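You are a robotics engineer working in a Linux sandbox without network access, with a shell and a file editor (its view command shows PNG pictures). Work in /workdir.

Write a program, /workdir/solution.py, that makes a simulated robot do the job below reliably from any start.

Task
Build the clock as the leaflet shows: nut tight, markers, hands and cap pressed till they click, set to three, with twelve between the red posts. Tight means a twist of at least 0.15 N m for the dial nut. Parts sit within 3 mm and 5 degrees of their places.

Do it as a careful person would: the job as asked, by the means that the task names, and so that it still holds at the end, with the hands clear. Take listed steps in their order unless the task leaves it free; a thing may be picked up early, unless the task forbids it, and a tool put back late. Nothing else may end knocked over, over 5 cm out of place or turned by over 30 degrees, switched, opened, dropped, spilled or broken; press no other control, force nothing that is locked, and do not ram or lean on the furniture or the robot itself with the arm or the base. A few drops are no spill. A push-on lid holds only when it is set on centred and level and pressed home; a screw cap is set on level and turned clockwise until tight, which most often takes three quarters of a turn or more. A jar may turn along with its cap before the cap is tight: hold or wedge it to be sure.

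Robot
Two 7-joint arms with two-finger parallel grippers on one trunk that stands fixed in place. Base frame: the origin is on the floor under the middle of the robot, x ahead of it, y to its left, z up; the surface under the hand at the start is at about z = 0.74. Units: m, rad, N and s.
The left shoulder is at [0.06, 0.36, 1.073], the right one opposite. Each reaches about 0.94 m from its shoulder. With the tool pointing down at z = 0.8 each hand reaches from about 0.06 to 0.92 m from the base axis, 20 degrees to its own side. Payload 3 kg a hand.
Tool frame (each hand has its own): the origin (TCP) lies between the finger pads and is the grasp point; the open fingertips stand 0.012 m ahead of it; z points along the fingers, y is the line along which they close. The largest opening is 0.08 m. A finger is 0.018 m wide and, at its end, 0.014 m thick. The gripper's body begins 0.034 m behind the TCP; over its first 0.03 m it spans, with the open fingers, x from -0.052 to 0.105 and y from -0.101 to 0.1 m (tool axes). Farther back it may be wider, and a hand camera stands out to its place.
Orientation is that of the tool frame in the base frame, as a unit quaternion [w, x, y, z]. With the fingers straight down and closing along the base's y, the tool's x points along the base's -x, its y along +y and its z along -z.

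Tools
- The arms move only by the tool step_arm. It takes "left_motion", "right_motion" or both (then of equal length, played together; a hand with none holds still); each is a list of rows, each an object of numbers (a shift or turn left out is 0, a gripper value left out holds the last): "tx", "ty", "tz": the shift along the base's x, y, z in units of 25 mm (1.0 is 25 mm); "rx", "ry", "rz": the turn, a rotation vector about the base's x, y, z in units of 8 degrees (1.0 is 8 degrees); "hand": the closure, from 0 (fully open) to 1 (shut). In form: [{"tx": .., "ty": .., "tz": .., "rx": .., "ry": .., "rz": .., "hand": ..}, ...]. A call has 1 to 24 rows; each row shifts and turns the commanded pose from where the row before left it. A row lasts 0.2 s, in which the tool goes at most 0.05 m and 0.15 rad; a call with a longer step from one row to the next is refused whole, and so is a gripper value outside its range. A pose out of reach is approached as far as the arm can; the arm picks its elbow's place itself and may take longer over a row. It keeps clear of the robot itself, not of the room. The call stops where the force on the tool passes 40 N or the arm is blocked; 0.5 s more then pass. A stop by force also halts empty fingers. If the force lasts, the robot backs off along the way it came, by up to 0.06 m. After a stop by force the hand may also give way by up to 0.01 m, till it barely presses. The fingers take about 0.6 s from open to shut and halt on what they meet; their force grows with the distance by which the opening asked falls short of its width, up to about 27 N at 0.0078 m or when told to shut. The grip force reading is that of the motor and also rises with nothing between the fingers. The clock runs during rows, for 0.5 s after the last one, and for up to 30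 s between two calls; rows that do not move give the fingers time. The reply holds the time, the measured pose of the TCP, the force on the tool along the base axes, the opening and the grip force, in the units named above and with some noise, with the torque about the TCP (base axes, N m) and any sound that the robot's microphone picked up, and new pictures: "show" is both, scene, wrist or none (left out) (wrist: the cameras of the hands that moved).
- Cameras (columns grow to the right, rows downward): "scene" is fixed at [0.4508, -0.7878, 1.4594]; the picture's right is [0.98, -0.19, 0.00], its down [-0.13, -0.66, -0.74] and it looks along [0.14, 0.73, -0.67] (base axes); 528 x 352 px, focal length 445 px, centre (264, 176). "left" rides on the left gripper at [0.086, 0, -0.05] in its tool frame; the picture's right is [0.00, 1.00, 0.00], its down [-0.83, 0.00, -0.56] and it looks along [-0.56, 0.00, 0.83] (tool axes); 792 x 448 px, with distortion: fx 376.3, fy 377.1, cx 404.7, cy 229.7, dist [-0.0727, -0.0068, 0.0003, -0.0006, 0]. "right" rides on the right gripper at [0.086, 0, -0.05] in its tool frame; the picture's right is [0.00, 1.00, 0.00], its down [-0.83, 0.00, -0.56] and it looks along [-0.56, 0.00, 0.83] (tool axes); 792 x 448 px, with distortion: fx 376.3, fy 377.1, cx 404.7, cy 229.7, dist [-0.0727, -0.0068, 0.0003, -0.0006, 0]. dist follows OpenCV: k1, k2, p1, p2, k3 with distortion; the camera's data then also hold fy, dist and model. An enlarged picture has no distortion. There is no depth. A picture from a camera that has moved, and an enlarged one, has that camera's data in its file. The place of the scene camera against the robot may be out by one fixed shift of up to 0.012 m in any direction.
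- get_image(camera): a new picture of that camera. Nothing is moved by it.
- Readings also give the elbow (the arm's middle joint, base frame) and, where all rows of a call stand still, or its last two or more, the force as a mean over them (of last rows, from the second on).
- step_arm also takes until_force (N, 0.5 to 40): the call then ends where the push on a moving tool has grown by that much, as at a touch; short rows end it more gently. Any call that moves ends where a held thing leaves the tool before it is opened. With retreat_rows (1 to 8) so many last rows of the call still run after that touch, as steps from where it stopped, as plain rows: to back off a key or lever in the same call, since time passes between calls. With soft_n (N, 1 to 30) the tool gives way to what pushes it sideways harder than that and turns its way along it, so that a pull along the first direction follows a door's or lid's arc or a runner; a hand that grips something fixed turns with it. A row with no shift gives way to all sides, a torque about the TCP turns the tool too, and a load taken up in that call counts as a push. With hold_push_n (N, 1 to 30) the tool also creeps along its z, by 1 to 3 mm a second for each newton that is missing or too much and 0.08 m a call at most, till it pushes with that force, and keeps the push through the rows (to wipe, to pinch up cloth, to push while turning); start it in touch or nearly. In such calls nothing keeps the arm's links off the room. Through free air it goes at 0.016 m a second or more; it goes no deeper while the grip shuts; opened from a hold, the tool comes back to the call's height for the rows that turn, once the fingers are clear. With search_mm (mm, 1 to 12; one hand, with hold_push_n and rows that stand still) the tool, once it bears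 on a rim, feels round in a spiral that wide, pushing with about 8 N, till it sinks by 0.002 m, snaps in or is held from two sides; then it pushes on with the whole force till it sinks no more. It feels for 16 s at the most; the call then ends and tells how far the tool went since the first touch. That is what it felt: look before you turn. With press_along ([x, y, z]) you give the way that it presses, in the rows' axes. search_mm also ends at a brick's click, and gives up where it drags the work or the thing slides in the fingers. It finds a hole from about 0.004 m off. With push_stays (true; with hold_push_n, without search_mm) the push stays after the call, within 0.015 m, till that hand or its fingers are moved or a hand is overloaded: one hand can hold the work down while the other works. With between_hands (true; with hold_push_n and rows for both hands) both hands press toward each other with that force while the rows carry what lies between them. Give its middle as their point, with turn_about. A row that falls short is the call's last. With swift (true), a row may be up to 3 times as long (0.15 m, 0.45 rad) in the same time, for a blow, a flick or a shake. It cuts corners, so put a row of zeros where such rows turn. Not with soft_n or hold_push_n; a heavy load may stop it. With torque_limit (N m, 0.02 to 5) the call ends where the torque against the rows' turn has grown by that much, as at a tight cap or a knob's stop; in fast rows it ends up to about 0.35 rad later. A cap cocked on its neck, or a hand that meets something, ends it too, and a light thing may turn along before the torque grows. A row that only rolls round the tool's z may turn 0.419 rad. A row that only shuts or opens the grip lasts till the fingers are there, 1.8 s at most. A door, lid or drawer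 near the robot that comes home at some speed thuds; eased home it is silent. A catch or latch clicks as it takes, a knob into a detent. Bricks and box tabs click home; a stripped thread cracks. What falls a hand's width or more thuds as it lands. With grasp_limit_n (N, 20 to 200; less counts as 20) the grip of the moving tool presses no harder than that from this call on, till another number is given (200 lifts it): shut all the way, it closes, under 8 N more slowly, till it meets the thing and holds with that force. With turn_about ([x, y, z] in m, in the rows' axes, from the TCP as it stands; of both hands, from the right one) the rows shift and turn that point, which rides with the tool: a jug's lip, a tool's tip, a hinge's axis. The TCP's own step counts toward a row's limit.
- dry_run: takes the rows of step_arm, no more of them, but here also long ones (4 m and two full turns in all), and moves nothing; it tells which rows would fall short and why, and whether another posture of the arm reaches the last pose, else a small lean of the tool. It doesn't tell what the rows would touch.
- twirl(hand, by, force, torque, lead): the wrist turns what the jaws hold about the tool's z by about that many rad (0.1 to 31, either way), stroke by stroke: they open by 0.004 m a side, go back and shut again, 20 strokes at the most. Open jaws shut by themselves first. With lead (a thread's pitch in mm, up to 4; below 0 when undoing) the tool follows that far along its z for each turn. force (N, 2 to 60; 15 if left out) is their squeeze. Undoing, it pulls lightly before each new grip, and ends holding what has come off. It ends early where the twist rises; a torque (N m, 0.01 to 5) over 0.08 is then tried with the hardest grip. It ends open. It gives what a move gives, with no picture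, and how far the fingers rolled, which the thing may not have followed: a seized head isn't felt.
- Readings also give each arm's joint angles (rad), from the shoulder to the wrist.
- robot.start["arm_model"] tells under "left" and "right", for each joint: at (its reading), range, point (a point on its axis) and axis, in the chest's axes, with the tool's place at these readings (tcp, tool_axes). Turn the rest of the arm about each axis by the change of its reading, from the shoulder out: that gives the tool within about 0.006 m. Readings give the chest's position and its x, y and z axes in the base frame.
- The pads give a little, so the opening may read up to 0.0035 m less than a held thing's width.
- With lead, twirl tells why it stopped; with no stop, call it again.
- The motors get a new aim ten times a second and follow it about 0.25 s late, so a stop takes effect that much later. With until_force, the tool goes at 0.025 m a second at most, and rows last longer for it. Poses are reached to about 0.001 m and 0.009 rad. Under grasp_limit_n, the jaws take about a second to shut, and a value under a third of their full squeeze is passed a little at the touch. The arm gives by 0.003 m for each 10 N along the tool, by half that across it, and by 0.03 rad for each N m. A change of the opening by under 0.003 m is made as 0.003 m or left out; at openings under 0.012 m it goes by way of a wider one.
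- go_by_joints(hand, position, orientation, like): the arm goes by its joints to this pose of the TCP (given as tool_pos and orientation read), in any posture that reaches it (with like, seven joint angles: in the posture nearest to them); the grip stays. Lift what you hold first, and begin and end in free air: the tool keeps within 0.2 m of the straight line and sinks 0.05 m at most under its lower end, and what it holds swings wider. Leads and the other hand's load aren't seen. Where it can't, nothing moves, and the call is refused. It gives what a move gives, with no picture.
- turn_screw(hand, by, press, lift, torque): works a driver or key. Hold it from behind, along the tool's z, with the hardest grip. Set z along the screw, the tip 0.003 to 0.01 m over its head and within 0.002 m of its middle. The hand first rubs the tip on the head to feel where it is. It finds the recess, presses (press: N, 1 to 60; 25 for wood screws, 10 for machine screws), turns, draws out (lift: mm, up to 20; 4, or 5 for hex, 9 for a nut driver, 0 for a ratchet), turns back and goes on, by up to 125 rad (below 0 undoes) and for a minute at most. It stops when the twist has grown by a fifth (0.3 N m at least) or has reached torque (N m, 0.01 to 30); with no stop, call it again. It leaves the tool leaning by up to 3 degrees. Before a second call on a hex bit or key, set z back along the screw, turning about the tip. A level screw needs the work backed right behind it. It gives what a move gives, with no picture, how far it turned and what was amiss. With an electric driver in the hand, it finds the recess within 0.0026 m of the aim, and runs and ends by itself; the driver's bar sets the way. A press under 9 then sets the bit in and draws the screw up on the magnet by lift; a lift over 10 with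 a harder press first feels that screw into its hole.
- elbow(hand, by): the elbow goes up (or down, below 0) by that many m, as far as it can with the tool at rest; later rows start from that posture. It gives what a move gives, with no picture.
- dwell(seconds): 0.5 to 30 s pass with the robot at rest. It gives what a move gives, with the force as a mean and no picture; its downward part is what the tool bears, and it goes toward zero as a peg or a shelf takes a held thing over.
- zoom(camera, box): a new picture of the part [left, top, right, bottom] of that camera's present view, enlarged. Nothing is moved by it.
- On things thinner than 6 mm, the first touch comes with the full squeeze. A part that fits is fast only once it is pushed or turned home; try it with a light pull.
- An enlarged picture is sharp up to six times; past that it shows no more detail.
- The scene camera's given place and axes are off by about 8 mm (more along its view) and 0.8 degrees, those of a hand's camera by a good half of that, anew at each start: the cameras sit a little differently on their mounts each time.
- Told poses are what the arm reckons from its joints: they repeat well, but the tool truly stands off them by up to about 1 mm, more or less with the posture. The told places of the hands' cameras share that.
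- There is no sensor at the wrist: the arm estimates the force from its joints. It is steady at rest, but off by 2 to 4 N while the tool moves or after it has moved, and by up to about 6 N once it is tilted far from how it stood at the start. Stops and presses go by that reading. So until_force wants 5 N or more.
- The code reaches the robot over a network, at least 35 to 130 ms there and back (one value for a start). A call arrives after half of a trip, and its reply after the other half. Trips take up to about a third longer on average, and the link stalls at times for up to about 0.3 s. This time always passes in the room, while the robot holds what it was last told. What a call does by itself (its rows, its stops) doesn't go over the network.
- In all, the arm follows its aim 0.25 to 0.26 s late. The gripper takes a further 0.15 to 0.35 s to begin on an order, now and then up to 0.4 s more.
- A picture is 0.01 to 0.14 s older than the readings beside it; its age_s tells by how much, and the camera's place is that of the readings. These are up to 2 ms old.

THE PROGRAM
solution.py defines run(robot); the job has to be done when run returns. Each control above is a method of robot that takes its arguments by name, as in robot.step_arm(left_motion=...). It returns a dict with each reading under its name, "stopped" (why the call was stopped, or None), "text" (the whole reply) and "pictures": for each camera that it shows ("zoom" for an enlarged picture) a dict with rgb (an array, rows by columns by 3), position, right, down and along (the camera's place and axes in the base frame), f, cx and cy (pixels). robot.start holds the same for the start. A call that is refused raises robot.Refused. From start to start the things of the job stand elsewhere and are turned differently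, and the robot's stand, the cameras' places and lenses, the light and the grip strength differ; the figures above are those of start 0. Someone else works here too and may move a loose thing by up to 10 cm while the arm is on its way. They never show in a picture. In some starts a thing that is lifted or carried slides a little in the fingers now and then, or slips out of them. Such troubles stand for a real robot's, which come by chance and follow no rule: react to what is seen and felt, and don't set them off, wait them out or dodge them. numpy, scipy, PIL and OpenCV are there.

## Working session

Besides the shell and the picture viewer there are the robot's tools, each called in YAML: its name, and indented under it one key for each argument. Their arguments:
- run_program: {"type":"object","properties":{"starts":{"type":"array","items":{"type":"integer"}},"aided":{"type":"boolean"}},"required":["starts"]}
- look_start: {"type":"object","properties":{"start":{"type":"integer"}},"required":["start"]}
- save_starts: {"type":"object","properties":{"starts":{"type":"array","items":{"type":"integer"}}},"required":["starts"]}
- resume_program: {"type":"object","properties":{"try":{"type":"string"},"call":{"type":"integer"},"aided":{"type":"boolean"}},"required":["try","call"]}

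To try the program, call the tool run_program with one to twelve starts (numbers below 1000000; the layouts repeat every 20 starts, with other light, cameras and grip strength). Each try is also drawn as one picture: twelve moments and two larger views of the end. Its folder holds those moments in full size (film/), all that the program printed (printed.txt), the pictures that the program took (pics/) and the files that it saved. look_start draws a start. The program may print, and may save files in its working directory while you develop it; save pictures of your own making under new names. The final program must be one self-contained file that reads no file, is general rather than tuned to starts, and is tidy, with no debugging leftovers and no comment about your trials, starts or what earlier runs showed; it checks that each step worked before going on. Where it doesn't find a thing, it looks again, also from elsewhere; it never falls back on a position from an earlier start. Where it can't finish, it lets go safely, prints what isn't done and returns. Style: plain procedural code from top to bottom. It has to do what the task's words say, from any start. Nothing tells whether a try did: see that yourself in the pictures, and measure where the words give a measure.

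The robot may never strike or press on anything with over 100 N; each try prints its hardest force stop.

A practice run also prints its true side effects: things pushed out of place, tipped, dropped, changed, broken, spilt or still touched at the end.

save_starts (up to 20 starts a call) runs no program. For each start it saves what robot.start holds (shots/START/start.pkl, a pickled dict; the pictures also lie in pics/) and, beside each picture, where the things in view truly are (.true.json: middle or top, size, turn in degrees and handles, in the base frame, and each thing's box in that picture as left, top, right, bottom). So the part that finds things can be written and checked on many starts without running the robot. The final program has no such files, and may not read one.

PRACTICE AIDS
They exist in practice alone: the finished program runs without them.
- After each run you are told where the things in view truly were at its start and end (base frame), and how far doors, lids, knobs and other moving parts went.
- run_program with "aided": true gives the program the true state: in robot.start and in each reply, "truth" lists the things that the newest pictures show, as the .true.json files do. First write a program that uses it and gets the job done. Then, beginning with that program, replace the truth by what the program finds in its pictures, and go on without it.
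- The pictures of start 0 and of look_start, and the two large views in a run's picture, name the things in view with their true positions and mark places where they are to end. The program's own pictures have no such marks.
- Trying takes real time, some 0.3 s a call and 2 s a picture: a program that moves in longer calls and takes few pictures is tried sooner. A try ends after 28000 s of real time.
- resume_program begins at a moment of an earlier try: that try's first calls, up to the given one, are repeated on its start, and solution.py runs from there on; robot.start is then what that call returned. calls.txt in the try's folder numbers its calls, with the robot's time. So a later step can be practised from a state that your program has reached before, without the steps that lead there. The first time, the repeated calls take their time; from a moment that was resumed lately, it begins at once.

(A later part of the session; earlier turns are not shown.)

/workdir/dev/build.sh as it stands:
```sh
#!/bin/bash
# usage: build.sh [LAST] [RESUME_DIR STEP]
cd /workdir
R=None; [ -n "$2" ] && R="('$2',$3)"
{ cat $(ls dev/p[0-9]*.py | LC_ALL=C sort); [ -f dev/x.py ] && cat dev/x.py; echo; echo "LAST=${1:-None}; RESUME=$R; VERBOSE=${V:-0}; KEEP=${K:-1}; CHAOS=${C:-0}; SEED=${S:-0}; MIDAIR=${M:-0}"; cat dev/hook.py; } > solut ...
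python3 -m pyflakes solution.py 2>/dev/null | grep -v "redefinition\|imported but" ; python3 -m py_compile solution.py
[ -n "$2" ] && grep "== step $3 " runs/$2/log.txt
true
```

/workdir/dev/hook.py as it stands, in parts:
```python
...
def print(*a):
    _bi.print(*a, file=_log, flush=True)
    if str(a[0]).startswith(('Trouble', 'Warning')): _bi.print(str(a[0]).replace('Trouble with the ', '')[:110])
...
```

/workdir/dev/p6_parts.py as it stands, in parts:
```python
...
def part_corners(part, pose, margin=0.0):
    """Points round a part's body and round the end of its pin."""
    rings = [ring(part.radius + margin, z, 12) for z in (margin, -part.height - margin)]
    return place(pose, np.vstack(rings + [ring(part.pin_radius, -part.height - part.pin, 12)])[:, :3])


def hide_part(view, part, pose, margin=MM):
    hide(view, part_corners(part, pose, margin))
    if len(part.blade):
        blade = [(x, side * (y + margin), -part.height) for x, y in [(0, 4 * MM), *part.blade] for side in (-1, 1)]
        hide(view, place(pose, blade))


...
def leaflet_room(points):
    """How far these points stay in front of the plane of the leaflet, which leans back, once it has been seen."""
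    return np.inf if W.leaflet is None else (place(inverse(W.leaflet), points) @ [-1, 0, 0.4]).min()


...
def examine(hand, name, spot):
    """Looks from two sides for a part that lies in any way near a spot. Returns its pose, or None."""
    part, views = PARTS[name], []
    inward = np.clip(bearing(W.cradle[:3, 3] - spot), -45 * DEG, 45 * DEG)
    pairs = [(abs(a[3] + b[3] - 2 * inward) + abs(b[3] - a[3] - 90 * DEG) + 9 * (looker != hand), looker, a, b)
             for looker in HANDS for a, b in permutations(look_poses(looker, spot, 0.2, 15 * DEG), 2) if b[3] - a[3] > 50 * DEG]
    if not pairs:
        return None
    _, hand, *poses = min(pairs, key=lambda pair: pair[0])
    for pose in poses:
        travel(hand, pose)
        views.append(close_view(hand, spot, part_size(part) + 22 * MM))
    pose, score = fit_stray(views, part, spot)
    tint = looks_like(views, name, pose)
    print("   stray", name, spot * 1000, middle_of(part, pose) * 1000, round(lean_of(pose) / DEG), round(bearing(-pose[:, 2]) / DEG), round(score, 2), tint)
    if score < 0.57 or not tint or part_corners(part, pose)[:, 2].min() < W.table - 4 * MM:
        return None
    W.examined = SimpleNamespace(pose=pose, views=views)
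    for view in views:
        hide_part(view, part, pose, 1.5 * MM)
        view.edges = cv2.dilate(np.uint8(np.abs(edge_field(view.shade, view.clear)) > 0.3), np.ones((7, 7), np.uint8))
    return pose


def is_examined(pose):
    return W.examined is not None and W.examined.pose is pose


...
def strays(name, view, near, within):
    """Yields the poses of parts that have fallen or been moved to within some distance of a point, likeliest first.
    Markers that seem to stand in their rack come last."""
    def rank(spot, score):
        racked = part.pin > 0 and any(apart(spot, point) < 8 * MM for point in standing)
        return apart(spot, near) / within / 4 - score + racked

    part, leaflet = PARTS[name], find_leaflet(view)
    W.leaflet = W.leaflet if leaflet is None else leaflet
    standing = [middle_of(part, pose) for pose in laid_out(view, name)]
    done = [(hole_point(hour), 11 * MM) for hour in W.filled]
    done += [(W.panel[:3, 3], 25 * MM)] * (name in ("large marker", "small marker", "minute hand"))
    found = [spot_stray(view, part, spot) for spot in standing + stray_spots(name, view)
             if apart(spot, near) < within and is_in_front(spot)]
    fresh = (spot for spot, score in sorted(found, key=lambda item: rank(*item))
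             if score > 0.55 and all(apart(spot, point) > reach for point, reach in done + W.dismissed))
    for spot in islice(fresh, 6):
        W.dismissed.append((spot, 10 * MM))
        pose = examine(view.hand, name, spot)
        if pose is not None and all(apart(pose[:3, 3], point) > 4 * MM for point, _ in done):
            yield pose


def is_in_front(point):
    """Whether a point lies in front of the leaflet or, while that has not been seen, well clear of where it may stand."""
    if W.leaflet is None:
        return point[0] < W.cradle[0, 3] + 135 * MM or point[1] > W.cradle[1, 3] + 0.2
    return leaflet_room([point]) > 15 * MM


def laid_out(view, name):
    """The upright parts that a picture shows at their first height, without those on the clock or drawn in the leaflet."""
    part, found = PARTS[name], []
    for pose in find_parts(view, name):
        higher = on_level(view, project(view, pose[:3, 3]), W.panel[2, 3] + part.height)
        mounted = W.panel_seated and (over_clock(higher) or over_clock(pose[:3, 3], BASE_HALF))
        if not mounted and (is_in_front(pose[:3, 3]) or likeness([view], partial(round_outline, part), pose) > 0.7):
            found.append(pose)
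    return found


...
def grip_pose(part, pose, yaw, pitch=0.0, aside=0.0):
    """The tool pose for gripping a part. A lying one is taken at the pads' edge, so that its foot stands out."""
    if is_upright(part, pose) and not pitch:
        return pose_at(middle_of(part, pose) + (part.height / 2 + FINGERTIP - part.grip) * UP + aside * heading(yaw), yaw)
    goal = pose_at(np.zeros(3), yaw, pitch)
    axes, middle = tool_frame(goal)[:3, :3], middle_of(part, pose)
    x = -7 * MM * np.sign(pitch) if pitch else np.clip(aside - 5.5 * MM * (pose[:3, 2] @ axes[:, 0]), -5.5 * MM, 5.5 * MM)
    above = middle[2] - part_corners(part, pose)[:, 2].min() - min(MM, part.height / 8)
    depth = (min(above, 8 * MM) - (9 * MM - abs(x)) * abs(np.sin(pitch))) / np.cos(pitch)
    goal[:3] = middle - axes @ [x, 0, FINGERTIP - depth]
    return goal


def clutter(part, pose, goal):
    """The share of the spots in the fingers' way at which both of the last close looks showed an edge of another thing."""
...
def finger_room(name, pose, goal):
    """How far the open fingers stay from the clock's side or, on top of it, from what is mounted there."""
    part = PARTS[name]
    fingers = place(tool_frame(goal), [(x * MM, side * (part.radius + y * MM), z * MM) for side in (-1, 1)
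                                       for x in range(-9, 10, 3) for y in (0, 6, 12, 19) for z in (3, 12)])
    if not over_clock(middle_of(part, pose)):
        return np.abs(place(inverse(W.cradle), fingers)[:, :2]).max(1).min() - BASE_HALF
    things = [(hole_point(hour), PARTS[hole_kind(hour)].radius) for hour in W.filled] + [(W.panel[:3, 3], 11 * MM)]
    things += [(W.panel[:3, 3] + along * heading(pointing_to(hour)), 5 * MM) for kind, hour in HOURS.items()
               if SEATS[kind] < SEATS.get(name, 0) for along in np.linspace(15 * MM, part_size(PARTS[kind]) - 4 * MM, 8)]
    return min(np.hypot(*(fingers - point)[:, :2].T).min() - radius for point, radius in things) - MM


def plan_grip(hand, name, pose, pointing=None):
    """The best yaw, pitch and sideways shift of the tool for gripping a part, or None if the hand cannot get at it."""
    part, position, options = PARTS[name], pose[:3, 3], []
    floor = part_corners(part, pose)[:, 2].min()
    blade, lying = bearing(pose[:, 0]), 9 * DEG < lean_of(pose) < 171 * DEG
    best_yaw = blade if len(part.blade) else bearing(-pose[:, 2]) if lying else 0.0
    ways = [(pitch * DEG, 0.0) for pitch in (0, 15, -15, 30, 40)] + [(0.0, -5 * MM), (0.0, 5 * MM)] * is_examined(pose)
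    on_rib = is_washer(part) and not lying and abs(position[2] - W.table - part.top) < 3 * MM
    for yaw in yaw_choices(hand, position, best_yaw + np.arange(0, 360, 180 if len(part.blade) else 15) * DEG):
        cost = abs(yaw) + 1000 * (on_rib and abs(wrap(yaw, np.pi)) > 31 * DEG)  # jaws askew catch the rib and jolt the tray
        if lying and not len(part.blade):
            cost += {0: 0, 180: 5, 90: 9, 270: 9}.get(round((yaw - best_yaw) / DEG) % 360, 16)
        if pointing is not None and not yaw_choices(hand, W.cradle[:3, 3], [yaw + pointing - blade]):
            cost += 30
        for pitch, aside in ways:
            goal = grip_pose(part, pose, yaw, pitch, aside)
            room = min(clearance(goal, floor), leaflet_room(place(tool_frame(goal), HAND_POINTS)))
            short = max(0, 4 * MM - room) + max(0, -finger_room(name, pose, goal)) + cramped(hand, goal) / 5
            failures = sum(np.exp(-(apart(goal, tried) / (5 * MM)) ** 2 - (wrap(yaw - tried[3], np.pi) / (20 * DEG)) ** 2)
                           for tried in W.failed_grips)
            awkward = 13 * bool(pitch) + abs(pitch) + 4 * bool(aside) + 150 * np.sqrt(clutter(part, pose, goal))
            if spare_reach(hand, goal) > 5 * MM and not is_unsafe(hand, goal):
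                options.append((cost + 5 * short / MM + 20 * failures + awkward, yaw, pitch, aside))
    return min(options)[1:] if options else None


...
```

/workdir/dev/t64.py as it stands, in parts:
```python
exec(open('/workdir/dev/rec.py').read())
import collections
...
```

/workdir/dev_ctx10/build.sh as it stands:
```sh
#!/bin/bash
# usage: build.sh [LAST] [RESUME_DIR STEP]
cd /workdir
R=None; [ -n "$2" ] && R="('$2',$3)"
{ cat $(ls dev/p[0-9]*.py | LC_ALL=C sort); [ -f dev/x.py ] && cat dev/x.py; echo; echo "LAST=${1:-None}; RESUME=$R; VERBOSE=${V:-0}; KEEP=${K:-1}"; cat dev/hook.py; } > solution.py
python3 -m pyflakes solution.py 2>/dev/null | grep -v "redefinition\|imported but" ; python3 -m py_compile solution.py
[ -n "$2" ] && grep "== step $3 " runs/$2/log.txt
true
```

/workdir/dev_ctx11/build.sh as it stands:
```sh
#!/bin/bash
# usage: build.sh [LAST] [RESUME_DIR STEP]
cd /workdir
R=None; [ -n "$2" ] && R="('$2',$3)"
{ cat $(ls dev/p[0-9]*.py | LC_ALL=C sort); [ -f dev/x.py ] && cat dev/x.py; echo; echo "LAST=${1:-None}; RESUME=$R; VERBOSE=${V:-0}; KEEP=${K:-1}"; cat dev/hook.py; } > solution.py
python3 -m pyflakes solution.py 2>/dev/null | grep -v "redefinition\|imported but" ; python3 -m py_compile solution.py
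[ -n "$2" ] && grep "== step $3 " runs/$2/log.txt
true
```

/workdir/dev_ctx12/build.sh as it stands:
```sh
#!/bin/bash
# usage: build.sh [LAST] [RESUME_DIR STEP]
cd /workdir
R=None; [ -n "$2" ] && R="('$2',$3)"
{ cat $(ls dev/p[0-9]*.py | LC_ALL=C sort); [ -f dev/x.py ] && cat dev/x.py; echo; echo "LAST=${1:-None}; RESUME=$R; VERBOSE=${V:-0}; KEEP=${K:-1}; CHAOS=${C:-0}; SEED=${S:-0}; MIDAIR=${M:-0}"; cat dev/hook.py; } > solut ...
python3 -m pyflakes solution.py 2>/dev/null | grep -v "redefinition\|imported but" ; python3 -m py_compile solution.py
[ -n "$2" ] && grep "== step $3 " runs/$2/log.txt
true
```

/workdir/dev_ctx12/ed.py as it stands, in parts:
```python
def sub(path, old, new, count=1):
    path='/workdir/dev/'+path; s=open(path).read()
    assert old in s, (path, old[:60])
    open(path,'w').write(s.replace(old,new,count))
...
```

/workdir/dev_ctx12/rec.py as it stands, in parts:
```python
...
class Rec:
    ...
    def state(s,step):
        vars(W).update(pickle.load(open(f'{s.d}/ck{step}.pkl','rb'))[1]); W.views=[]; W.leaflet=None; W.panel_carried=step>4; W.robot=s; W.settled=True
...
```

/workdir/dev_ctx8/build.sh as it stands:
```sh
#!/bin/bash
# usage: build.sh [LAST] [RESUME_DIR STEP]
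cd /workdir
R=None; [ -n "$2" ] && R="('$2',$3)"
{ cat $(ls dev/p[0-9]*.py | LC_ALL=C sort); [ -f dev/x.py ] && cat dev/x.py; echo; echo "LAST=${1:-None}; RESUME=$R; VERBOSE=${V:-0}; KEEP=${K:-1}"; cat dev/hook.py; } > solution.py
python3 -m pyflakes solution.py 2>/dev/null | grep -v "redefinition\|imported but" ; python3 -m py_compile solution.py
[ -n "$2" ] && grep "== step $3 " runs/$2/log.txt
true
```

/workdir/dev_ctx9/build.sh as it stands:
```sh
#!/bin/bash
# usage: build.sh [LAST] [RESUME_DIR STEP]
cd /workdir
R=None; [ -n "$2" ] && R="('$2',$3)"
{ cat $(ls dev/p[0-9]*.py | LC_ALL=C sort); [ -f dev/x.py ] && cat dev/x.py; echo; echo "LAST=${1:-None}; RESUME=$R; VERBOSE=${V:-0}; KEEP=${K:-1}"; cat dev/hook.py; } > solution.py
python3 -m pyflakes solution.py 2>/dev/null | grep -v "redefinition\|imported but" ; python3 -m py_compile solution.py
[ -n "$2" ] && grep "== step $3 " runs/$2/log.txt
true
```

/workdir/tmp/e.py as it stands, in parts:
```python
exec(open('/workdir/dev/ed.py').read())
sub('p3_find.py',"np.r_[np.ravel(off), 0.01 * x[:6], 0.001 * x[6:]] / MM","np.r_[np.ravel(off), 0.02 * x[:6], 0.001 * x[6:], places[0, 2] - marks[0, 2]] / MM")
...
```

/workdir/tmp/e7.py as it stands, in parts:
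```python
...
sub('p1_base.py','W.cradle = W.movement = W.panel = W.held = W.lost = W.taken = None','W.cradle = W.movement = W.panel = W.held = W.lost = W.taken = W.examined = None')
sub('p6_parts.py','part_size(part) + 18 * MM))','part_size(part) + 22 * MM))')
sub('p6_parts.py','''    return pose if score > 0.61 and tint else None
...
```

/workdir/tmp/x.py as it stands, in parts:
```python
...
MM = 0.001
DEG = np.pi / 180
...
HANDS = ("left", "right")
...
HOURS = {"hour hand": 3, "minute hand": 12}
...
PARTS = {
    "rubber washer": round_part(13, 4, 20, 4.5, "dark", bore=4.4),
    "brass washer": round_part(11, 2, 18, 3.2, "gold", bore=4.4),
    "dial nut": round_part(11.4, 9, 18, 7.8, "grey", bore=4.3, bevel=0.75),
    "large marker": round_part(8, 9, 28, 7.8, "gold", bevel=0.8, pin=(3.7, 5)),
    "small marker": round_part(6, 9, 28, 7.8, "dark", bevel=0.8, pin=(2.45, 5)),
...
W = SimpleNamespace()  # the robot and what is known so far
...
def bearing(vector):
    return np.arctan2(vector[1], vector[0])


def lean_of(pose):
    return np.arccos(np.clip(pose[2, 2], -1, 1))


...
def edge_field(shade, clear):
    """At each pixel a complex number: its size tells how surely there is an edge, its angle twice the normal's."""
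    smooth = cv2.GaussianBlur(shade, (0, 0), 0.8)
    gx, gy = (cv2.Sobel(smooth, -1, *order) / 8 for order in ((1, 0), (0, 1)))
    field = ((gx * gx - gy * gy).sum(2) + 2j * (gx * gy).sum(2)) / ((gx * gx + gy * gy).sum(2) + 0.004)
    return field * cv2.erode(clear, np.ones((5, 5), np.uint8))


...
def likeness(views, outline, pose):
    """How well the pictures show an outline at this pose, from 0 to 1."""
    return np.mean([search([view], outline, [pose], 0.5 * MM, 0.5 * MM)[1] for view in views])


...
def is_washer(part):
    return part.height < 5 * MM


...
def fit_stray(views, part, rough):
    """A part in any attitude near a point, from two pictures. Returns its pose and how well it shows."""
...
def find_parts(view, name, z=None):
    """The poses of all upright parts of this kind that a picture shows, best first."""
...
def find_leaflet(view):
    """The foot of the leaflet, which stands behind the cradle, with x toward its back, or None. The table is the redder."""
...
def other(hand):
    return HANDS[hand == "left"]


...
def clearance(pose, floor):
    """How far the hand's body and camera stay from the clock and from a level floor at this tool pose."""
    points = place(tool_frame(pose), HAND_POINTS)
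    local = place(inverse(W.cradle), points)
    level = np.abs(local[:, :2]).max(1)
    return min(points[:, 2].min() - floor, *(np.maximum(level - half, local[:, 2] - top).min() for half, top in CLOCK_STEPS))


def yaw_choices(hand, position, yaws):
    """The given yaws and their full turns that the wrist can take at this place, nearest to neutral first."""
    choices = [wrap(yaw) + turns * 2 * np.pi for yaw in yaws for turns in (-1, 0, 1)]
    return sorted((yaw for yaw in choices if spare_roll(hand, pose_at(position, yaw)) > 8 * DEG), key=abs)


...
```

```bash
cd /workdir; sed -n '/^def edge_field/,$p' dev/p2_vision.py | head -150; grep -h "   stray" runs/0[4-7]*/log.txt -H | awk '$NF=="True" && $(NF-1)<0.68' | cut -c6-150 | grep -v 078_start226
```

```text
def edge_field(shade, clear):
    """At each pixel a complex number: its size tells how surely there is an edge, its angle twice the normal's."""
    smooth = cv2.GaussianBlur(shade, (0, 0), 0.8)
    gx, gy = (cv2.Sobel(smooth, -1, *order) / 8 for order in ((1, 0), (0, 1)))
    field = ((gx * gx - gy * gy).sum(2) + 2j * (gx * gy).sum(2)) / ((gx * gx + gy * gy).sum(2) + 0.004)
    return field * cv2.erode(clear, np.ones((5, 5), np.uint8))


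def pixels_per_metre(view, point):
    return view.f / max((point - view.camera[:3, 3]) @ view.camera[:3, 2], 0.02)


def traced(view, outline, pose):
    """An outline's points in the room, their pixels and the edge's normals in the picture."""
    edges = carried(pose, outline(place(inverse(pose), view.camera[:3, 3])))
    pixels = project(view, edges[:, :3])
    along = project(view, edges[:, :3] + 0.1 * MM * edges[:, 3:]) - pixels
    return edges[:, :3], pixels, unit(along[:, ::-1] * [1, -1] + 1e-12)


def search(views, outline, poses, span, step, axes=np.eye(3)[:2]):
    """Tries each pose on a grid of shifts along two axes. Returns the best pose and its score, at most 1."""
    ticks = np.arange(-span, span + step / 2, step)
    grid = np.stack(np.meshgrid(ticks, ticks), -1).reshape(-1, 2)
    best, best_score = poses[0], -1.0
    for pose in poses:
        scores, seen, count = np.zeros(len(grid)), np.zeros(len(grid)), 0
        for view in views:
            shrink = max(1, int(0.8 * step * pixels_per_metre(view, pose[:3, 3]) + 0.5))
            if shrink not in view.fields:
                height, width = np.array(view.clear.shape) // shrink
                shade = view.shade[:height * shrink, :width * shrink].reshape(height, shrink, width, shrink, 3)
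                clear = view.clear[shrink // 2::shrink, shrink // 2::shrink][:height, :width]
                view.fields[shrink] = edge_field(shade.mean((1, 3)), np.ascontiguousarray(clear))
            points, pixels, normals = traced(view, outline, pose)
            rates = np.stack([(project(view, points + MM * axis) - pixels) / MM for axis in axes])
            moved = (pixels + np.tensordot(grid, rates, 1) + 0.5) / shrink - 0.5
            field = lookup(view.fields[shrink], moved)
            scores += (field * (normals[:, 0] - 1j * normals[:, 1]) ** 2).real.sum(1)
            seen += (field != 0).sum(1)
            count += len(points)
        scores /= np.maximum(seen, 0.5 * count)
        if scores.max() > best_score:
            best, best_score = frame(grid[scores.argmax()] @ axes) @ pose, scores.max()
    return best, best_score


def likeness(views, outline, pose):
    """How well the pictures show an outline at this pose, from 0 to 1."""
    return np.mean([search([view], outline, [pose], 0.5 * MM, 0.5 * MM)[1] for view in views])


def nearby_edges(view, pixels, normals, reach):
    """For each pixel: how far along its normal the best edge lies, how sure it is, and whether it is in view."""
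    blur = max(0.7, reach / 6)
    step = blur / 2
    offsets = np.arange(-np.ceil(reach / step) - 6, np.ceil(reach / step) + 7) * step
    across = pixels[:, None] + offsets[:, None] * normals[:, None]
    profile = 0
    for sideways in np.array([-2, -1, 0, 1, 2]) * max(1, blur / 2):
        spots = (across + sideways * normals[:, None, ::-1] * [1, -1]).astype(np.float32)
        profile += np.exp(cv2.remap(view.shade, spots[..., 0], spots[..., 1], cv2.INTER_LINEAR, None, cv2.BORDER_REPLICATE))
    profile /= profile.mean(1, keepdims=True)
    slope = np.linalg.norm(gaussian_filter1d(profile, 2, axis=1, order=1, mode="nearest"), axis=2) * 6
    before, at, after = slope[:, 4:-6], slope[:, 5:-5], slope[:, 6:-4]
    sure = at ** 2 / (at ** 2 + 0.15 ** 2) * ((at >= before) & (at > after))
    rows, best = np.arange(len(pixels)), (sure * np.sqrt(at) * np.exp(-(offsets[5:-5] / reach) ** 2)).argmax(1)
    before, at, after = before[rows, best], at[rows, best], after[rows, best]
    found = offsets[5:-5][best] + step * np.clip(0.5 * (after - before) / (2 * at - before - after + 1e-9), -1, 1)
    return found, sure[rows, best], lookup(view.clear, across[:, 4:-4]).all(1)


def doubts(level=0.0, height=0.0, yaw=0.0, lean=0.0, ray=np.zeros(3), axes=np.eye(3)):
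    """Rows of a shift and a turn by which a pose may well be off; ray is one more shift."""
    rows = np.diag([level, level, height, lean, lean, yaw]) @ np.kron(np.eye(2), axes.T)
    return np.vstack([rows, np.r_[ray, 0, 0, 0]])


def along_ray(view, point, length):
    return length * unit(point - view.camera[:3, 3])


def fit(views, outline, pose, doubt, reach=MM, in_view=0.5):
    """Fits an outline to the pictures' edges. Returns the pose and the share of the outline that was seen."""
    fitted, x = pose, np.zeros(len(doubt))
    for narrowing in (1, 1, 0.5, 0.5, 0.3, 0.3):
        rows, misses, sures, count = [], [], [], 0
        for view in views:
            window = max(2.0, narrowing * reach * pixels_per_metre(view, fitted[:3, 3]))
            points, pixels, normals = traced(view, outline, fitted)
            found, sure, seen = nearby_edges(view, pixels, normals, window)
            shifts = doubt[:, None, :3] + np.cross(doubt[:, None, 3:], points - fitted[:3, 3])
            rates = ((project(view, points + 0.01 * shifts) - pixels) * normals).sum(2).T / 0.01
            tolerance = max(0.7, window / 4)
            rows.append(rates[seen] / tolerance)
            misses.append(found[seen] / tolerance)
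            sures.append(sure[seen])
            count += len(points)
        rows, misses, sures = np.vstack(rows), np.concatenate(misses), np.concatenate(sures)
        change = np.zeros(len(doubt))
        for _ in range(6):
            weights = 0.3 * sures / (1 + (misses - rows @ change) ** 2) ** 2
            change = np.linalg.solve(rows.T * weights @ rows + np.eye(len(doubt)), rows.T * weights @ misses - x)
        x += change
        shift, spin = (x @ doubt).reshape(2, 3)
        fitted = frame(pose[:3, 3] + shift, turn(spin) @ pose[:3, :3])
    matched = (sures > 0.3) & (np.abs(misses - rows @ change) < 1.8)
    return fitted, matched.sum() / max(len(matched), in_view * count)


def plan_view(view, z, step):
    """The picture as seen from above if all lay at the height z, with rows along x and columns along y."""
    height, width = view.clear.shape
    pixels = np.float32([(0, 0), (width, 0), (width, height), (0, height)])
    corners = on_level(view, pixels, z)[:, :2]
    low, high = np.maximum(corners.min(0), WORK_AREA[0]), np.minimum(corners.max(0), WORK_AREA[1])
    warp = cv2.getPerspectiveTransform(pixels, np.float32((corners - low)[:, ::-1] / step))
    size = np.maximum((high - low) / step, 1).astype(int)[::-1].tolist()
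    return SimpleNamespace(origin=np.r_[low, z], step=step, shade=cv2.warpPerspective(view.shade, warp, size),
                           clear=cv2.warpPerspective(view.clear, warp, size, flags=cv2.INTER_NEAREST))


def peaks(plan, scores, least, spacing):
    """The points at the local maxima of scores over a plan view that exceed a least score, best first."""
    found = (scores == maximum_filter(scores, spacing)) & (scores > least)
    return plan.origin + plan.step * np.argwhere(found[..., None])[np.argsort(-scores[found])]


def circles(view, z, radius, least=0.3):
    """The middles of level circles of this radius at the height z."""
    plan = plan_view(view, z, 0.7 * MM)
    field, size = edge_field(plan.shade, plan.clear), radius / plan.step
    ticks = np.arange(-int(size) - 3, int(size) + 4)
    spots = ticks[None] + 1j * ticks[:, None]
    weights = np.exp(-0.5 * (np.abs(spots) - size) ** 2 / 0.6)
    kernel = weights * np.exp(2j * np.angle(spots)) / weights.sum()
    scores = sum(cv2.filter2D(np.float32(part(field)), -1, np.float32(part(kernel))) for part in (np.real, np.imag))
    return peaks(plan, scores, least, 11)
040_start67/log.txt:   stray minute hand [570.59 -56.37 805.43] [559.17 -52.04 804.39] 2 -75 0.5 True
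055_start128/log.txt:   stray small marker [666.12 -67.59 764.24] [656.28 -79.3  746.37] 94 -162 0.34 True
055_start128/log.txt:   stray small marker [402.    37.5  758.61] [410.68  28.52 740.78] 106 1 0.35 True
055_start128/log.txt:   stray small marker [ 521.5  -471.    758.61] [ 525.61 -479.82  747.31] 15 -17 0.47 True
055_start128/log.txt:   stray small marker [398.   -84.   758.61] [403.02 -76.28 770.19] 104 0 0.31 True
055_start128/log.txt:   stray small marker [667.19 -67.46 764.24] [656.44 -76.94 747.68] 86 18 0.29 True
055_start128/log.txt:   stray small marker [402.    34.   758.61] [410.43  27.59 741.37] 106 1 0.35 True
055_start128/log.txt:   stray small marker [ 408.   -169.    758.61] [ 412.86 -181.7   749.04] 72 167 0.28 True
055_start129/log.txt:   stray large marker [ 686.31 -239.95  764.02] [ 666.19 -224.99  781.27] 18 32 0.09 True
055_start129/log.txt:   stray large marker [ 686.2  -239.67  763.99] [ 670.17 -223.34  771.54] 73 -86 0.11 True
056_start143/log.txt:   stray small marker [579.04  56.73 757.79] [579.23  53.56 745.64] 90 -95 0.6 True
056_start143/log.txt:   stray small marker [569.69  49.52 763.34] [578.98  53.79 746.45] 89 -95 0.63 True
056_start143/log.txt:   stray small marker [682.1   75.01 757.79] [682.7   75.   745.62] 73 91 0.3 True
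056_start143/log.txt:   stray small marker [ 553.66 -387.    757.79] [ 554.64 -391.68  749.45] 18 -41 0.46 True
056_start143/log.txt:   stray small marker [460.55 128.81 757.79] [465.76 130.63 743.91] 72 -179 0.32 True
056_start143/log.txt:   stray small marker [ 553.41 -388.    757.79] [ 554.41 -391.37  749.04] 15 -32 0.46 True
056_start143/log.txt:   stray small marker [413.71 -72.86 757.79] [419.77 -64.17 748.8 ] 71 -180 0.21 True
056_start143/log.txt:   stray small marker [460.71 137.64 757.79] [465.84 136.56 742.97] 72 -180 0.32 True
056_start143/log.txt:   stray small marker [ 550.05 -387.5   757.79] [ 554.08 -391.84  750.45] 19 -36 0.47 True
056_start143/log.txt:   stray small marker [413.29 -72.78 757.79] [417.87 -63.44 753.37] 71 -180 0.19 True
056_start143/log.txt:   stray small marker [450.51  52.5  757.79] [452.8   38.   738.77] 105 -13 0.22 True
056_start143/log.txt:   stray small marker [ 553.19 -388.5   757.79] [ 554.7  -391.79  749.27] 19 -40 0.47 True
056_start149/log.txt:   stray small marker [564.27 -78.27 804.54] [565.7  -77.84 800.37] 75 92 0.53 True
056_start149/log.txt:   stray small marker [564.42 -78.74 804.62] [565.38 -77.65 801.77] 77 89 0.51 True
056_start149/log.txt:   stray small marker [408.68  27.5  757.86] [405.21  27.23 769.15] 100 0 0.3 True
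056_start149/log.txt:   stray small marker [564.54 -78.57 804.08] [565.82 -77.35 800.09] 80 93 0.53 True
056_start149/log.txt:   stray small marker [564.54 -78.78 804.6 ] [565.02 -78.49 802.9 ] 17 8 0.54 True
056_start149/log.txt:   stray small marker [564.68 -78.58 804.38] [565.67 -77.54 801.47] 76 88 0.51 True
056_start149/log.txt:   stray small marker [408.51  25.   757.86] [404.03  22.92 775.35] 101 0 0.33 True
059_start128/log.txt:   stray small marker [401.92  32.5  758.61] [401.39  24.9  777.04] 18 -23 0.32 True
059_start128/log.txt:   stray small marker [ 521.42 -470.    758.61] [ 524.13 -479.97  751.62] 27 -36 0.48 True
059_start128/log.txt:   stray small marker [ 811.33 -415.27  758.61] [ 808.27 -429.5   741.86] 92 11 0.28 True
059_start128/log.txt:   stray small marker [ 814.78 -416.65  758.61] [ 809.13 -433.05  739.96] 86 0 0.25 True
059_start128/log.txt:   stray small marker [ 530.78 -468.65  758.61] [ 525.17 -479.8   748.5 ] 12 -19 0.48 True
059_start128/log.txt:   stray small marker [ 521.27 -463.13  758.61] [ 522.55 -461.11  744.25] 83 -164 0.33 True
059_start128/log.txt:   stray small marker [ 814.79 -416.67  758.61] [ 809.87 -432.52  744.8 ] 91 -170 0.29 True
059_start128/log.txt:   stray small marker [ 530.79 -468.67  758.61] [ 524.79 -483.66  753.88] 85 -146 0.24 True
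059_start128/log.txt:   stray small marker [402.2   34.5  758.61] [411.42  26.85 738.59] 106 1 0.35 True
060_start128/log.txt:   stray small marker [870.09 124.58 758.61] [878.93 103.14 747.21] 64 49 0.41 True
060_start128/log.txt:   stray small marker [ 531.09 -468.92  758.61] [ 526.72 -483.83  740.34] 95 34 0.33 True
060_start128/log.txt:   stray small marker [402.33  33.   758.61] [401.01  28.81 773.14] 74 -179 0.19 True
060_start128/log.txt:   stray small marker [785.37  -8.39 764.06] [797.11 -15.44 747.34] 94 -4 0.43 True
060_start128/log.txt:   stray small marker [ 408.79 -167.15  758.61] [ 412.24 -181.48  752.8 ] 73 167 0.28 True
060_start128/log.txt:   stray small marker [782.07 -19.18 763.87] [796.97 -18.49 747.39] 90 -5 0.67 True
060_start128/log.txt:   stray small marker [783.9  -19.67 763.95] [795.78 -16.81 750.08] 92 -1 0.54 True
060_start128/log.txt:   stray small marker [ 814.66 -416.23  758.61] [ 804.66 -422.34  761.49] 87 9 0.17 True
060_start128/log.txt:   stray small marker [ 530.66 -468.23  758.61] [ 524.96 -479.77  748.96] 14 -35 0.47 True
060_start128/log.txt:   stray small marker [779.4  -30.28 764.09] [797.79 -27.28 744.85] 75 -86 0.1 True
060_start128/log.txt:   stray small marker [782.65 -19.41 763.86] [796.35 -17.82 748.17] 92 -3 0.62 True
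060_start128/log.txt:   stray small marker [784.5  -20.06 764.08] [796.86 -18.24 747.25] 92 -7 0.65 True
060_start128/log.txt:   stray small marker [ 531.04 -468.19  758.61] [ 526.16 -483.46  743.01] 95 34 0.32 True
060_start128/log.txt:   stray small marker [779.88 -30.04 764.09] [797.8  -27.33 745.04] 75 -89 0.1 True
060_start128/log.txt:   stray small marker [401.84  35.   758.61] [391.71  31.36 777.07] 77 180 0.25 True
060_start128/log.txt:   stray small marker [398.29 -85.4  758.61] [401.   -76.13 777.23] 77 -180 0.31 True
060_start128/log.txt:   stray small marker [782.63 -21.25 764.09] [795.52 -17.45 749.66] 93 -2 0.52 True
060_start128/log.txt:   stray small marker [ 531.05 -468.46  758.61] [ 526.52 -483.28  741.54] 97 34 0.33 True
060_start128/log.txt:   stray small marker [779.16 -30.48 764.05] [797.22 -27.07 744.68] 74 -88 0.08 True
060_start128/log.txt:   stray small marker [401.73  40.5  758.61] [410.62  29.76 739.9 ] 107 1 0.34 True
060_start128/log.txt:   stray small marker [785.2   -8.06 764.07] [797.01 -15.88 746.64] 93 -3 0.47 True
060_start128/log.txt:   stray small marker [782.37 -19.53 764.18] [796.45 -17.99 747.79] 90 -8 0.62 True
060_start128/log.txt:   stray small marker [ 530.94 -468.53  758.61] [ 524.6  -479.75  750.68] 14 -19 0.49 True
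060_start128/log.txt:   stray small marker [778.27 -29.9  764.12] [781.94 -19.09 766.67] 19 -39 0.27 True
060_start128/log.txt:   stray small marker [401.81  40.5  758.61] [411.14  28.81 739.32] 103 1 0.35 True
060_start128/log.txt:   stray small marker [785.01  -7.67 764.05] [796.89 -15.82 747.06] 94 -4 0.47 True
060_start128/log.txt:   stray small marker [783.81 -19.84 764.02] [795.8  -17.33 749.57] 91 -1 0.53 True
060_start128/log.txt:   stray small marker [ 530.99 -468.28  758.61] [ 524.93 -483.88  754.42] 86 -146 0.24 True
060_start128/log.txt:   stray small marker [778.99 -30.19 764.12] [797.54 -27.25 744.48] 75 -88 0.09 True
060_start128/log.txt:   stray small marker [401.59  41.5  758.61] [410.9   32.91 740.45] 106 1 0.34 True
060_start128/log.txt:   stray small marker [ 408.26 -165.13  758.61] [ 406.03 -170.85  768.55] 104 1 0.26 True
061_start128/log.txt:   stray small marker [787.83 -17.16 763.96] [795.46 -19.07 751.06] 88 168 0.29 True
061_start128/log.txt:   stray small marker [869.72 124.23 758.61] [876.65 104.77 746.69] 71 43 0.28 True
061_start128/log.txt:   stray small marker [788.18 -16.86 763.97] [788.41 -17.08 759.71] 78 12 0.28 True
061_start128/log.txt:   stray small marker [779.32 -23.59 764.03] [786.14 -19.07 759.85] 89 -1 0.37 True
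061_start128/log.txt:   stray small marker [883.36 123.09 758.61] [893.19 100.59 745.63] 63 47 0.37 True
061_start128/log.txt:   stray small marker [ 530.86 -467.91  758.61] [ 525.66 -480.34  747.65] 16 81 0.46 True
061_start128/log.txt:   stray small marker [884.86 147.59 758.61] [869.7  144.32 766.91] 66 43 0.41 True
076_start207/log.txt:   stray small marker [479.55 168.07 763.58] [476.77 168.12 765.76] 92 3 0.67 True
```

```bash
cd /workdir; cp -r dev dev_ctx13a; cat dev/ed.py; cat > tmp/e1.py <<'EOF'
exec(open('/workdir/dev/ed.py').read())
f='p6_parts.py'
sub(f,'''    if score < 0.57 or not tint or part_corners(part, pose)[:, 2].min() < W.table - 4 * MM:
        return None
''','''    floor = part_corners(part, pose)[:, 2].min() - W.table
    on_dark_table = abs(lean_of(pose) - 90 * DEG) < 6 * DEG and abs(floor) < 2.5 * MM
    if score < (0.45 if on_dark_table else 0.57) or not tint or floor < -4 * MM:
        return None
''')
sub(f,'''    part, leaflet = PARTS[name], find_leaflet(view)
    W.leaflet = W.leaflet if leaflet is None else leaflet
    standing''','''    part = PARTS[name]
    note_leaflet(view)
    standing''')
sub(f,'''def is_in_front(point):
    """Whether a point lies in front of the leaflet or, while that has not been seen, well clear of where it may stand."""
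    if W.leaflet is None:
        return point[0] < W.cradle[0, 3] + 135 * MM or point[1] > W.cradle[1, 3] + 0.2
    return leaflet_room([point]) > 15 * MM
''','''def note_leaflet(view):
    """Notes where the leaflet stands, if a picture shows it. Of two sightings, the nearer one counts."""
    leaflet = find_leaflet(view)
    if leaflet is not None and (W.leaflet is None or leaflet[0, 3] < W.leaflet[0, 3]):
        W.leaflet = leaflet


def is_in_front(point):
    """Whether a point lies beside or in front of the leaflet or, while that has not been seen, of where it may stand."""
    ahead, aside = (point - W.cradle[:3, 3])[:2]
    if W.leaflet is None:
        return ahead < 135 * MM or aside > 0.2 and ahead < 0.26
    return leaflet_room([point]) > 15 * MM or aside > 0.27 and ahead < 0.26
''')
sub(f,'''    part, found = PARTS[name], []
    for pose in find_parts(view, name):
        higher''','''    part, poses, found = PARTS[name], find_parts(view, name), []
    if not all(is_in_front(pose[:3, 3]) for pose in poses):
        note_leaflet(view)
    for pose in poses:
        higher''')
sub(f,'''        if not mounted and (is_in_front(pose[:3, 3]) or likeness([view], partial(round_outline, part), pose) > 0.7):
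''','''        if not mounted and is_in_front(pose[:3, 3]):
''')
sub(f,'''    x = -7 * MM * np.sign(pitch) if pitch else np.clip(aside - 5.5 * MM * (pose[:3, 2] @ axes[:, 0]), -5.5 * MM, 5.5 * MM)
    above = middle[2] - part_corners(part, pose)[:, 2].min() - min(MM, part.height / 8)
    depth = (min(above, 8 * MM) - (9 * MM - abs(x)) * abs(np.sin(pitch))) / np.cos(pitch)
''','''    x = np.clip(aside - 5.5 * MM * (pose[:3, 2] @ axes[:, 0]), -5.5 * MM, 5.5 * MM)
    x = (aside or -7 * MM * np.sign(pitch)) if pitch else x
    above = middle[2] - part_corners(part, pose)[:, 2].min() - min(MM, part.height / 8)
    depth = (min(above, 8 * MM) - 9 * MM * abs(np.sin(pitch)) - x * np.sin(pitch)) / np.cos(pitch)
''')
EOF
python3 tmp/e1.py; grep -n "plan_grip" dev/p*.py
```

```text
def sub(path, old, new, count=1):
    path='/workdir/dev/'+path; s=open(path).read()
    assert old in s, (path, old[:60])
    open(path,'w').write(s.replace(old,new,count))
def between(path, a, b, new):
    path='/workdir/dev/'+path; s=open(path).read(); i=s.index(a); j=s.index(b,i+1) if b else len(s)
    open(path,'w').write(s[:i]+new+s[j:])
dev/p6_parts.py:234:def plan_grip(hand, name, pose, pointing=None):
dev/p6_parts.py:321:    taker = hand if plan_grip(hand, name, pose, pointing) else other(hand)
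dev/p6_parts.py:322:    plan = plan_grip(taker, name, pose, pointing)
```

```bash
cd /workdir; cat > tmp/e2.py <<'EOF'
exec(open('/workdir/dev/ed.py').read())
f='p6_parts.py'
sub(f,'''def plan_grip(hand, name, pose, pointing=None):
    """The best yaw, pitch and sideways shift of the tool for gripping a part, or None if the hand cannot get at it."""
''','''def grip_options(hand, name, pose, pointing):
    """The ways in which a hand may grip a part, each as its cost and the tool's yaw, pitch and sideways shift."""
''')
sub(f,'''    ways = [(pitch * DEG, 0.0) for pitch in (0, 15, -15, 30, 40)] + [(0.0, -5 * MM), (0.0, 5 * MM)] * is_examined(pose)
''','''    yaws = best_yaw + np.arange(0, 360, 180 if len(part.blade) else 15) * DEG
    ways = [(pitch * DEG, 0.0) for pitch in (0, 15, -15, 30, 40)] + [(0.0, -5 * MM), (0.0, 5 * MM)] * is_examined(pose)
    if is_examined(pose) and not len(part.blade) and not is_washer(part):  # to get at one that lies against the clock
        yaws = np.r_[yaws, bearing(W.cradle[:, 0]) + np.arange(4) * np.pi / 2]
        ways += [(pitch * DEG, 5 * MM * np.sign(pitch)) for pitch in (15, 20, -15)]
''')
sub(f,'''    for yaw in yaw_choices(hand, position, best_yaw + np.arange(0, 360, 180 if len(part.blade) else 15) * DEG):
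''','''    for yaw in yaw_choices(hand, position, yaws):
''')
sub(f,'''    return min(options)[1:] if options else None
''','''    return options


def plan_grip(hand, name, pose, pointing):
    """The hand and the way that get at a part best, or None. The other hand would have to pass the part on."""
    detour = 45 if is_examined(pose) and name not in HOURS else 10000
    options = [(cost + detour * (taker != hand), taker, *way) for taker in HANDS
               for cost, *way in grip_options(taker, name, pose, pointing)]
    return min(options)[1:] if options else None
''')
sub(f,'''    part = PARTS[name]
    taker = hand if plan_grip(hand, name, pose, pointing) else other(hand)
    plan = plan_grip(taker, name, pose, pointing)
    if plan is None:
        return False
    yaw, pitch, aside = plan
''','''    part, plan = PARTS[name], plan_grip(hand, name, pose, pointing)
    if plan is None:
        return False
    taker, yaw, pitch, aside = plan
''')
EOF
python3 tmp/e2.py; cat > dev/t63.py <<'EOF'
exec(open('/workdir/dev/rec.py').read())
r=Rec('078_start226'); r.state(18)
name='small marker'; part=PARTS[name]
for n in (719,682,768,707): 
    W.leaflet=None; print(n,[np.round(p[:3,3]*1000) for p in laid_out(r.view(n),name)], W.leaflet is not None)
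views=[r.view(804),r.view(808)]
pose,score=fit_stray(views,part,np.array([.502,.009,.758]))
W.examined = SimpleNamespace(pose=pose, views=views)
for view in views:
    hide_part(view, part, pose, 1.5 * MM)
    view.edges = cv2.dilate(np.uint8(np.abs(edge_field(view.shade, view.clear)) > 0.3), np.ones((7, 7), np.uint8))
floor=part_corners(part,pose)[:,2].min()
t=time.time(); print(plan_grip('left',name,pose,None),time.time()-t)
for hand in HANDS:
  for c,yaw,pitch,aside in sorted(grip_options(hand,name,pose,None))[:7]:
    g=grip_pose(part,pose,yaw,pitch,aside)
    print(hand,round(c),round(yaw/DEG),round(pitch/DEG),aside,'clear',round(clearance(g,floor)*1000,1),'fing',round(finger_room(name,pose,g)*1000,1),'clut',round(clutter(part,pose,g),3),g[:3]*1000)
EOF
python3 dev/t63.py
```

```text
719 [] True
682 [] False
768 [] True
707 [] True
('left', np.float64(-1.7078633397001646), -0.2617993877991494, np.float64(-0.005)) 0.6342175006866455
left 86 -98 -15 -0.005 clear 1.2 fing 1.9 clut 0.086 [499.33  16.3  754.3 ]
left 95 -100 -15 -0.005 clear 1.2 fing 3.0 clut 0.092 [499.66  16.25 754.3 ]
left 153 -98 0 -0.005 clear -12.7 fing 2.2 clut 0.136 [498.99  13.81 752.38]
left 164 -100 0 -0.005 clear -12.7 fing 3.1 clut 0.156 [499.16  13.54 752.38]
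left 166 67 20 0.005 clear -10.5 fing -1.9 clut 0.108 [501.67  16.83 754.73]
left 177 67 15 0.005 clear -11.7 fing -2.3 clut 0.12 [501.22  15.78 754.3 ]
left 177 -113 -15 -0.005 clear -11.7 fing -2.3 clut 0.12 [501.22  15.78 754.3 ]
right 93 82 20 0.005 clear -1.0 fing 2.3 clut 0.07 [499.49  17.43 754.73]
right 98 80 20 0.005 clear -0.5 fing 3.4 clut 0.073 [499.86  17.37 754.73]
right 131 82 15 0.005 clear -7.9 fing 1.9 clut 0.086 [499.33  16.3  754.3 ]
right 137 80 15 0.005 clear -7.3 fing 3.0 clut 0.092 [499.66  16.25 754.3 ]
right 144 82 40 0.0 clear 9.3 fing -9.3 clut 0.239 [498.18   7.95 755.36]
right 145 80 40 0.0 clear 12.4 fing -8.2 clut 0.237 [498.14   7.95 755.36]
right 147 80 30 0.0 clear 4.0 fing -9.0 clut 0.224 [497.86   6.42 755.27]
```

```bash
cd /workdir; K=0 dev/build.sh 19 078_start226 18
```

```text
== step 18 small marker 8 call 657 real 820 elbow y 0.34
```

resume_program:
  try: "078_start226"
  call: 657

```text
start 226: the program ran to its end; ended at 1314 s after 194 calls; force stops 0; side effects: none; picture: runs/079_start226/film.png
truly, at the start (base frame, m): clock cradle middle [0.517, -0.105, 0.772], turned 169.0 degrees; clock movement middle [0.373, -0.294, 0.779], turned -98.0 degrees; rubber washer middle [0.51, 0.214, 0.758], turned -90.0 degrees; poured panel middle [0.523, -0.375, 0.792], turned -98.0 degrees; brass washer middle [0.51, 0.16, 0.757], turned -90.0 degrees; dial nut middle [0.51, 0.105, 0.753], turned -90.0 degrees; small marker middle [0.399, 0.214, 0.761], turned -90.0 degrees; small marker middle [0.399, 0.168, 0.761], turned -90.0 degrees; large marker middle [0.355, 0.168, 0.761], turned -90.0 degrees; small marker middle [0.399, 0.122, 0.761], turned -90.0 degrees; small marker middle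 [0.399, 0.076, 0.761], turned -90.0 degrees; large marker middle [0.355, 0.122, 0.761], turned -90.0 degrees; small marker middle [0.443, 0.214, 0.761], turned -90.0 degrees; small marker middle [0.443, 0.168, 0.761], turned -90.0 degrees; large marker middle [0.355, 0.076, 0.761], turned -90.0 degrees; small marker middle [0.443, 0.122, 0.761], turned -90.0 degrees
truly, at the end (base frame, m): clock cradle middle [0.516, -0.104, 0.772], turned 169.0 degrees; clock movement middle [0.513, -0.114, 0.804], turned 168.0 degrees; rubber washer middle [0.516, -0.104, 0.792], turned -94.0 degrees; poured panel middle [0.516, -0.104, 0.797], turned -101.0 degrees; brass washer middle [0.516, -0.104, 0.801], turned -92.0 degrees; dial nut middle [0.515, -0.104, 0.807], turned -161.0 degrees; large marker middle [0.444, -0.089, 0.802], turned -91.0 degrees; small marker middle [0.446, -0.127, 0.802], turned -91.0 degrees; large marker middle [0.53, -0.033, 0.802], turned -91.0 degrees; small marker middle [0.564, -0.049, 0.802], turned -90.0 degrees; small marker middle [0.539, -0.173, 0.802], turned -91.0 degrees; large marker middle [0.501, -0.175, 0.802], turned -91.0 degrees; small marker middle [0.57, -0.152, 0.802], turned -91.0 degrees; small marker middle [0.467, -0.159, 0.802], turned -91.0 degrees; large marker middle [0.587, -0.118, 0.802], turned -91.0 degrees; small marker middle [0.585, -0.08, 0.802], turned -106.0 degrees
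```

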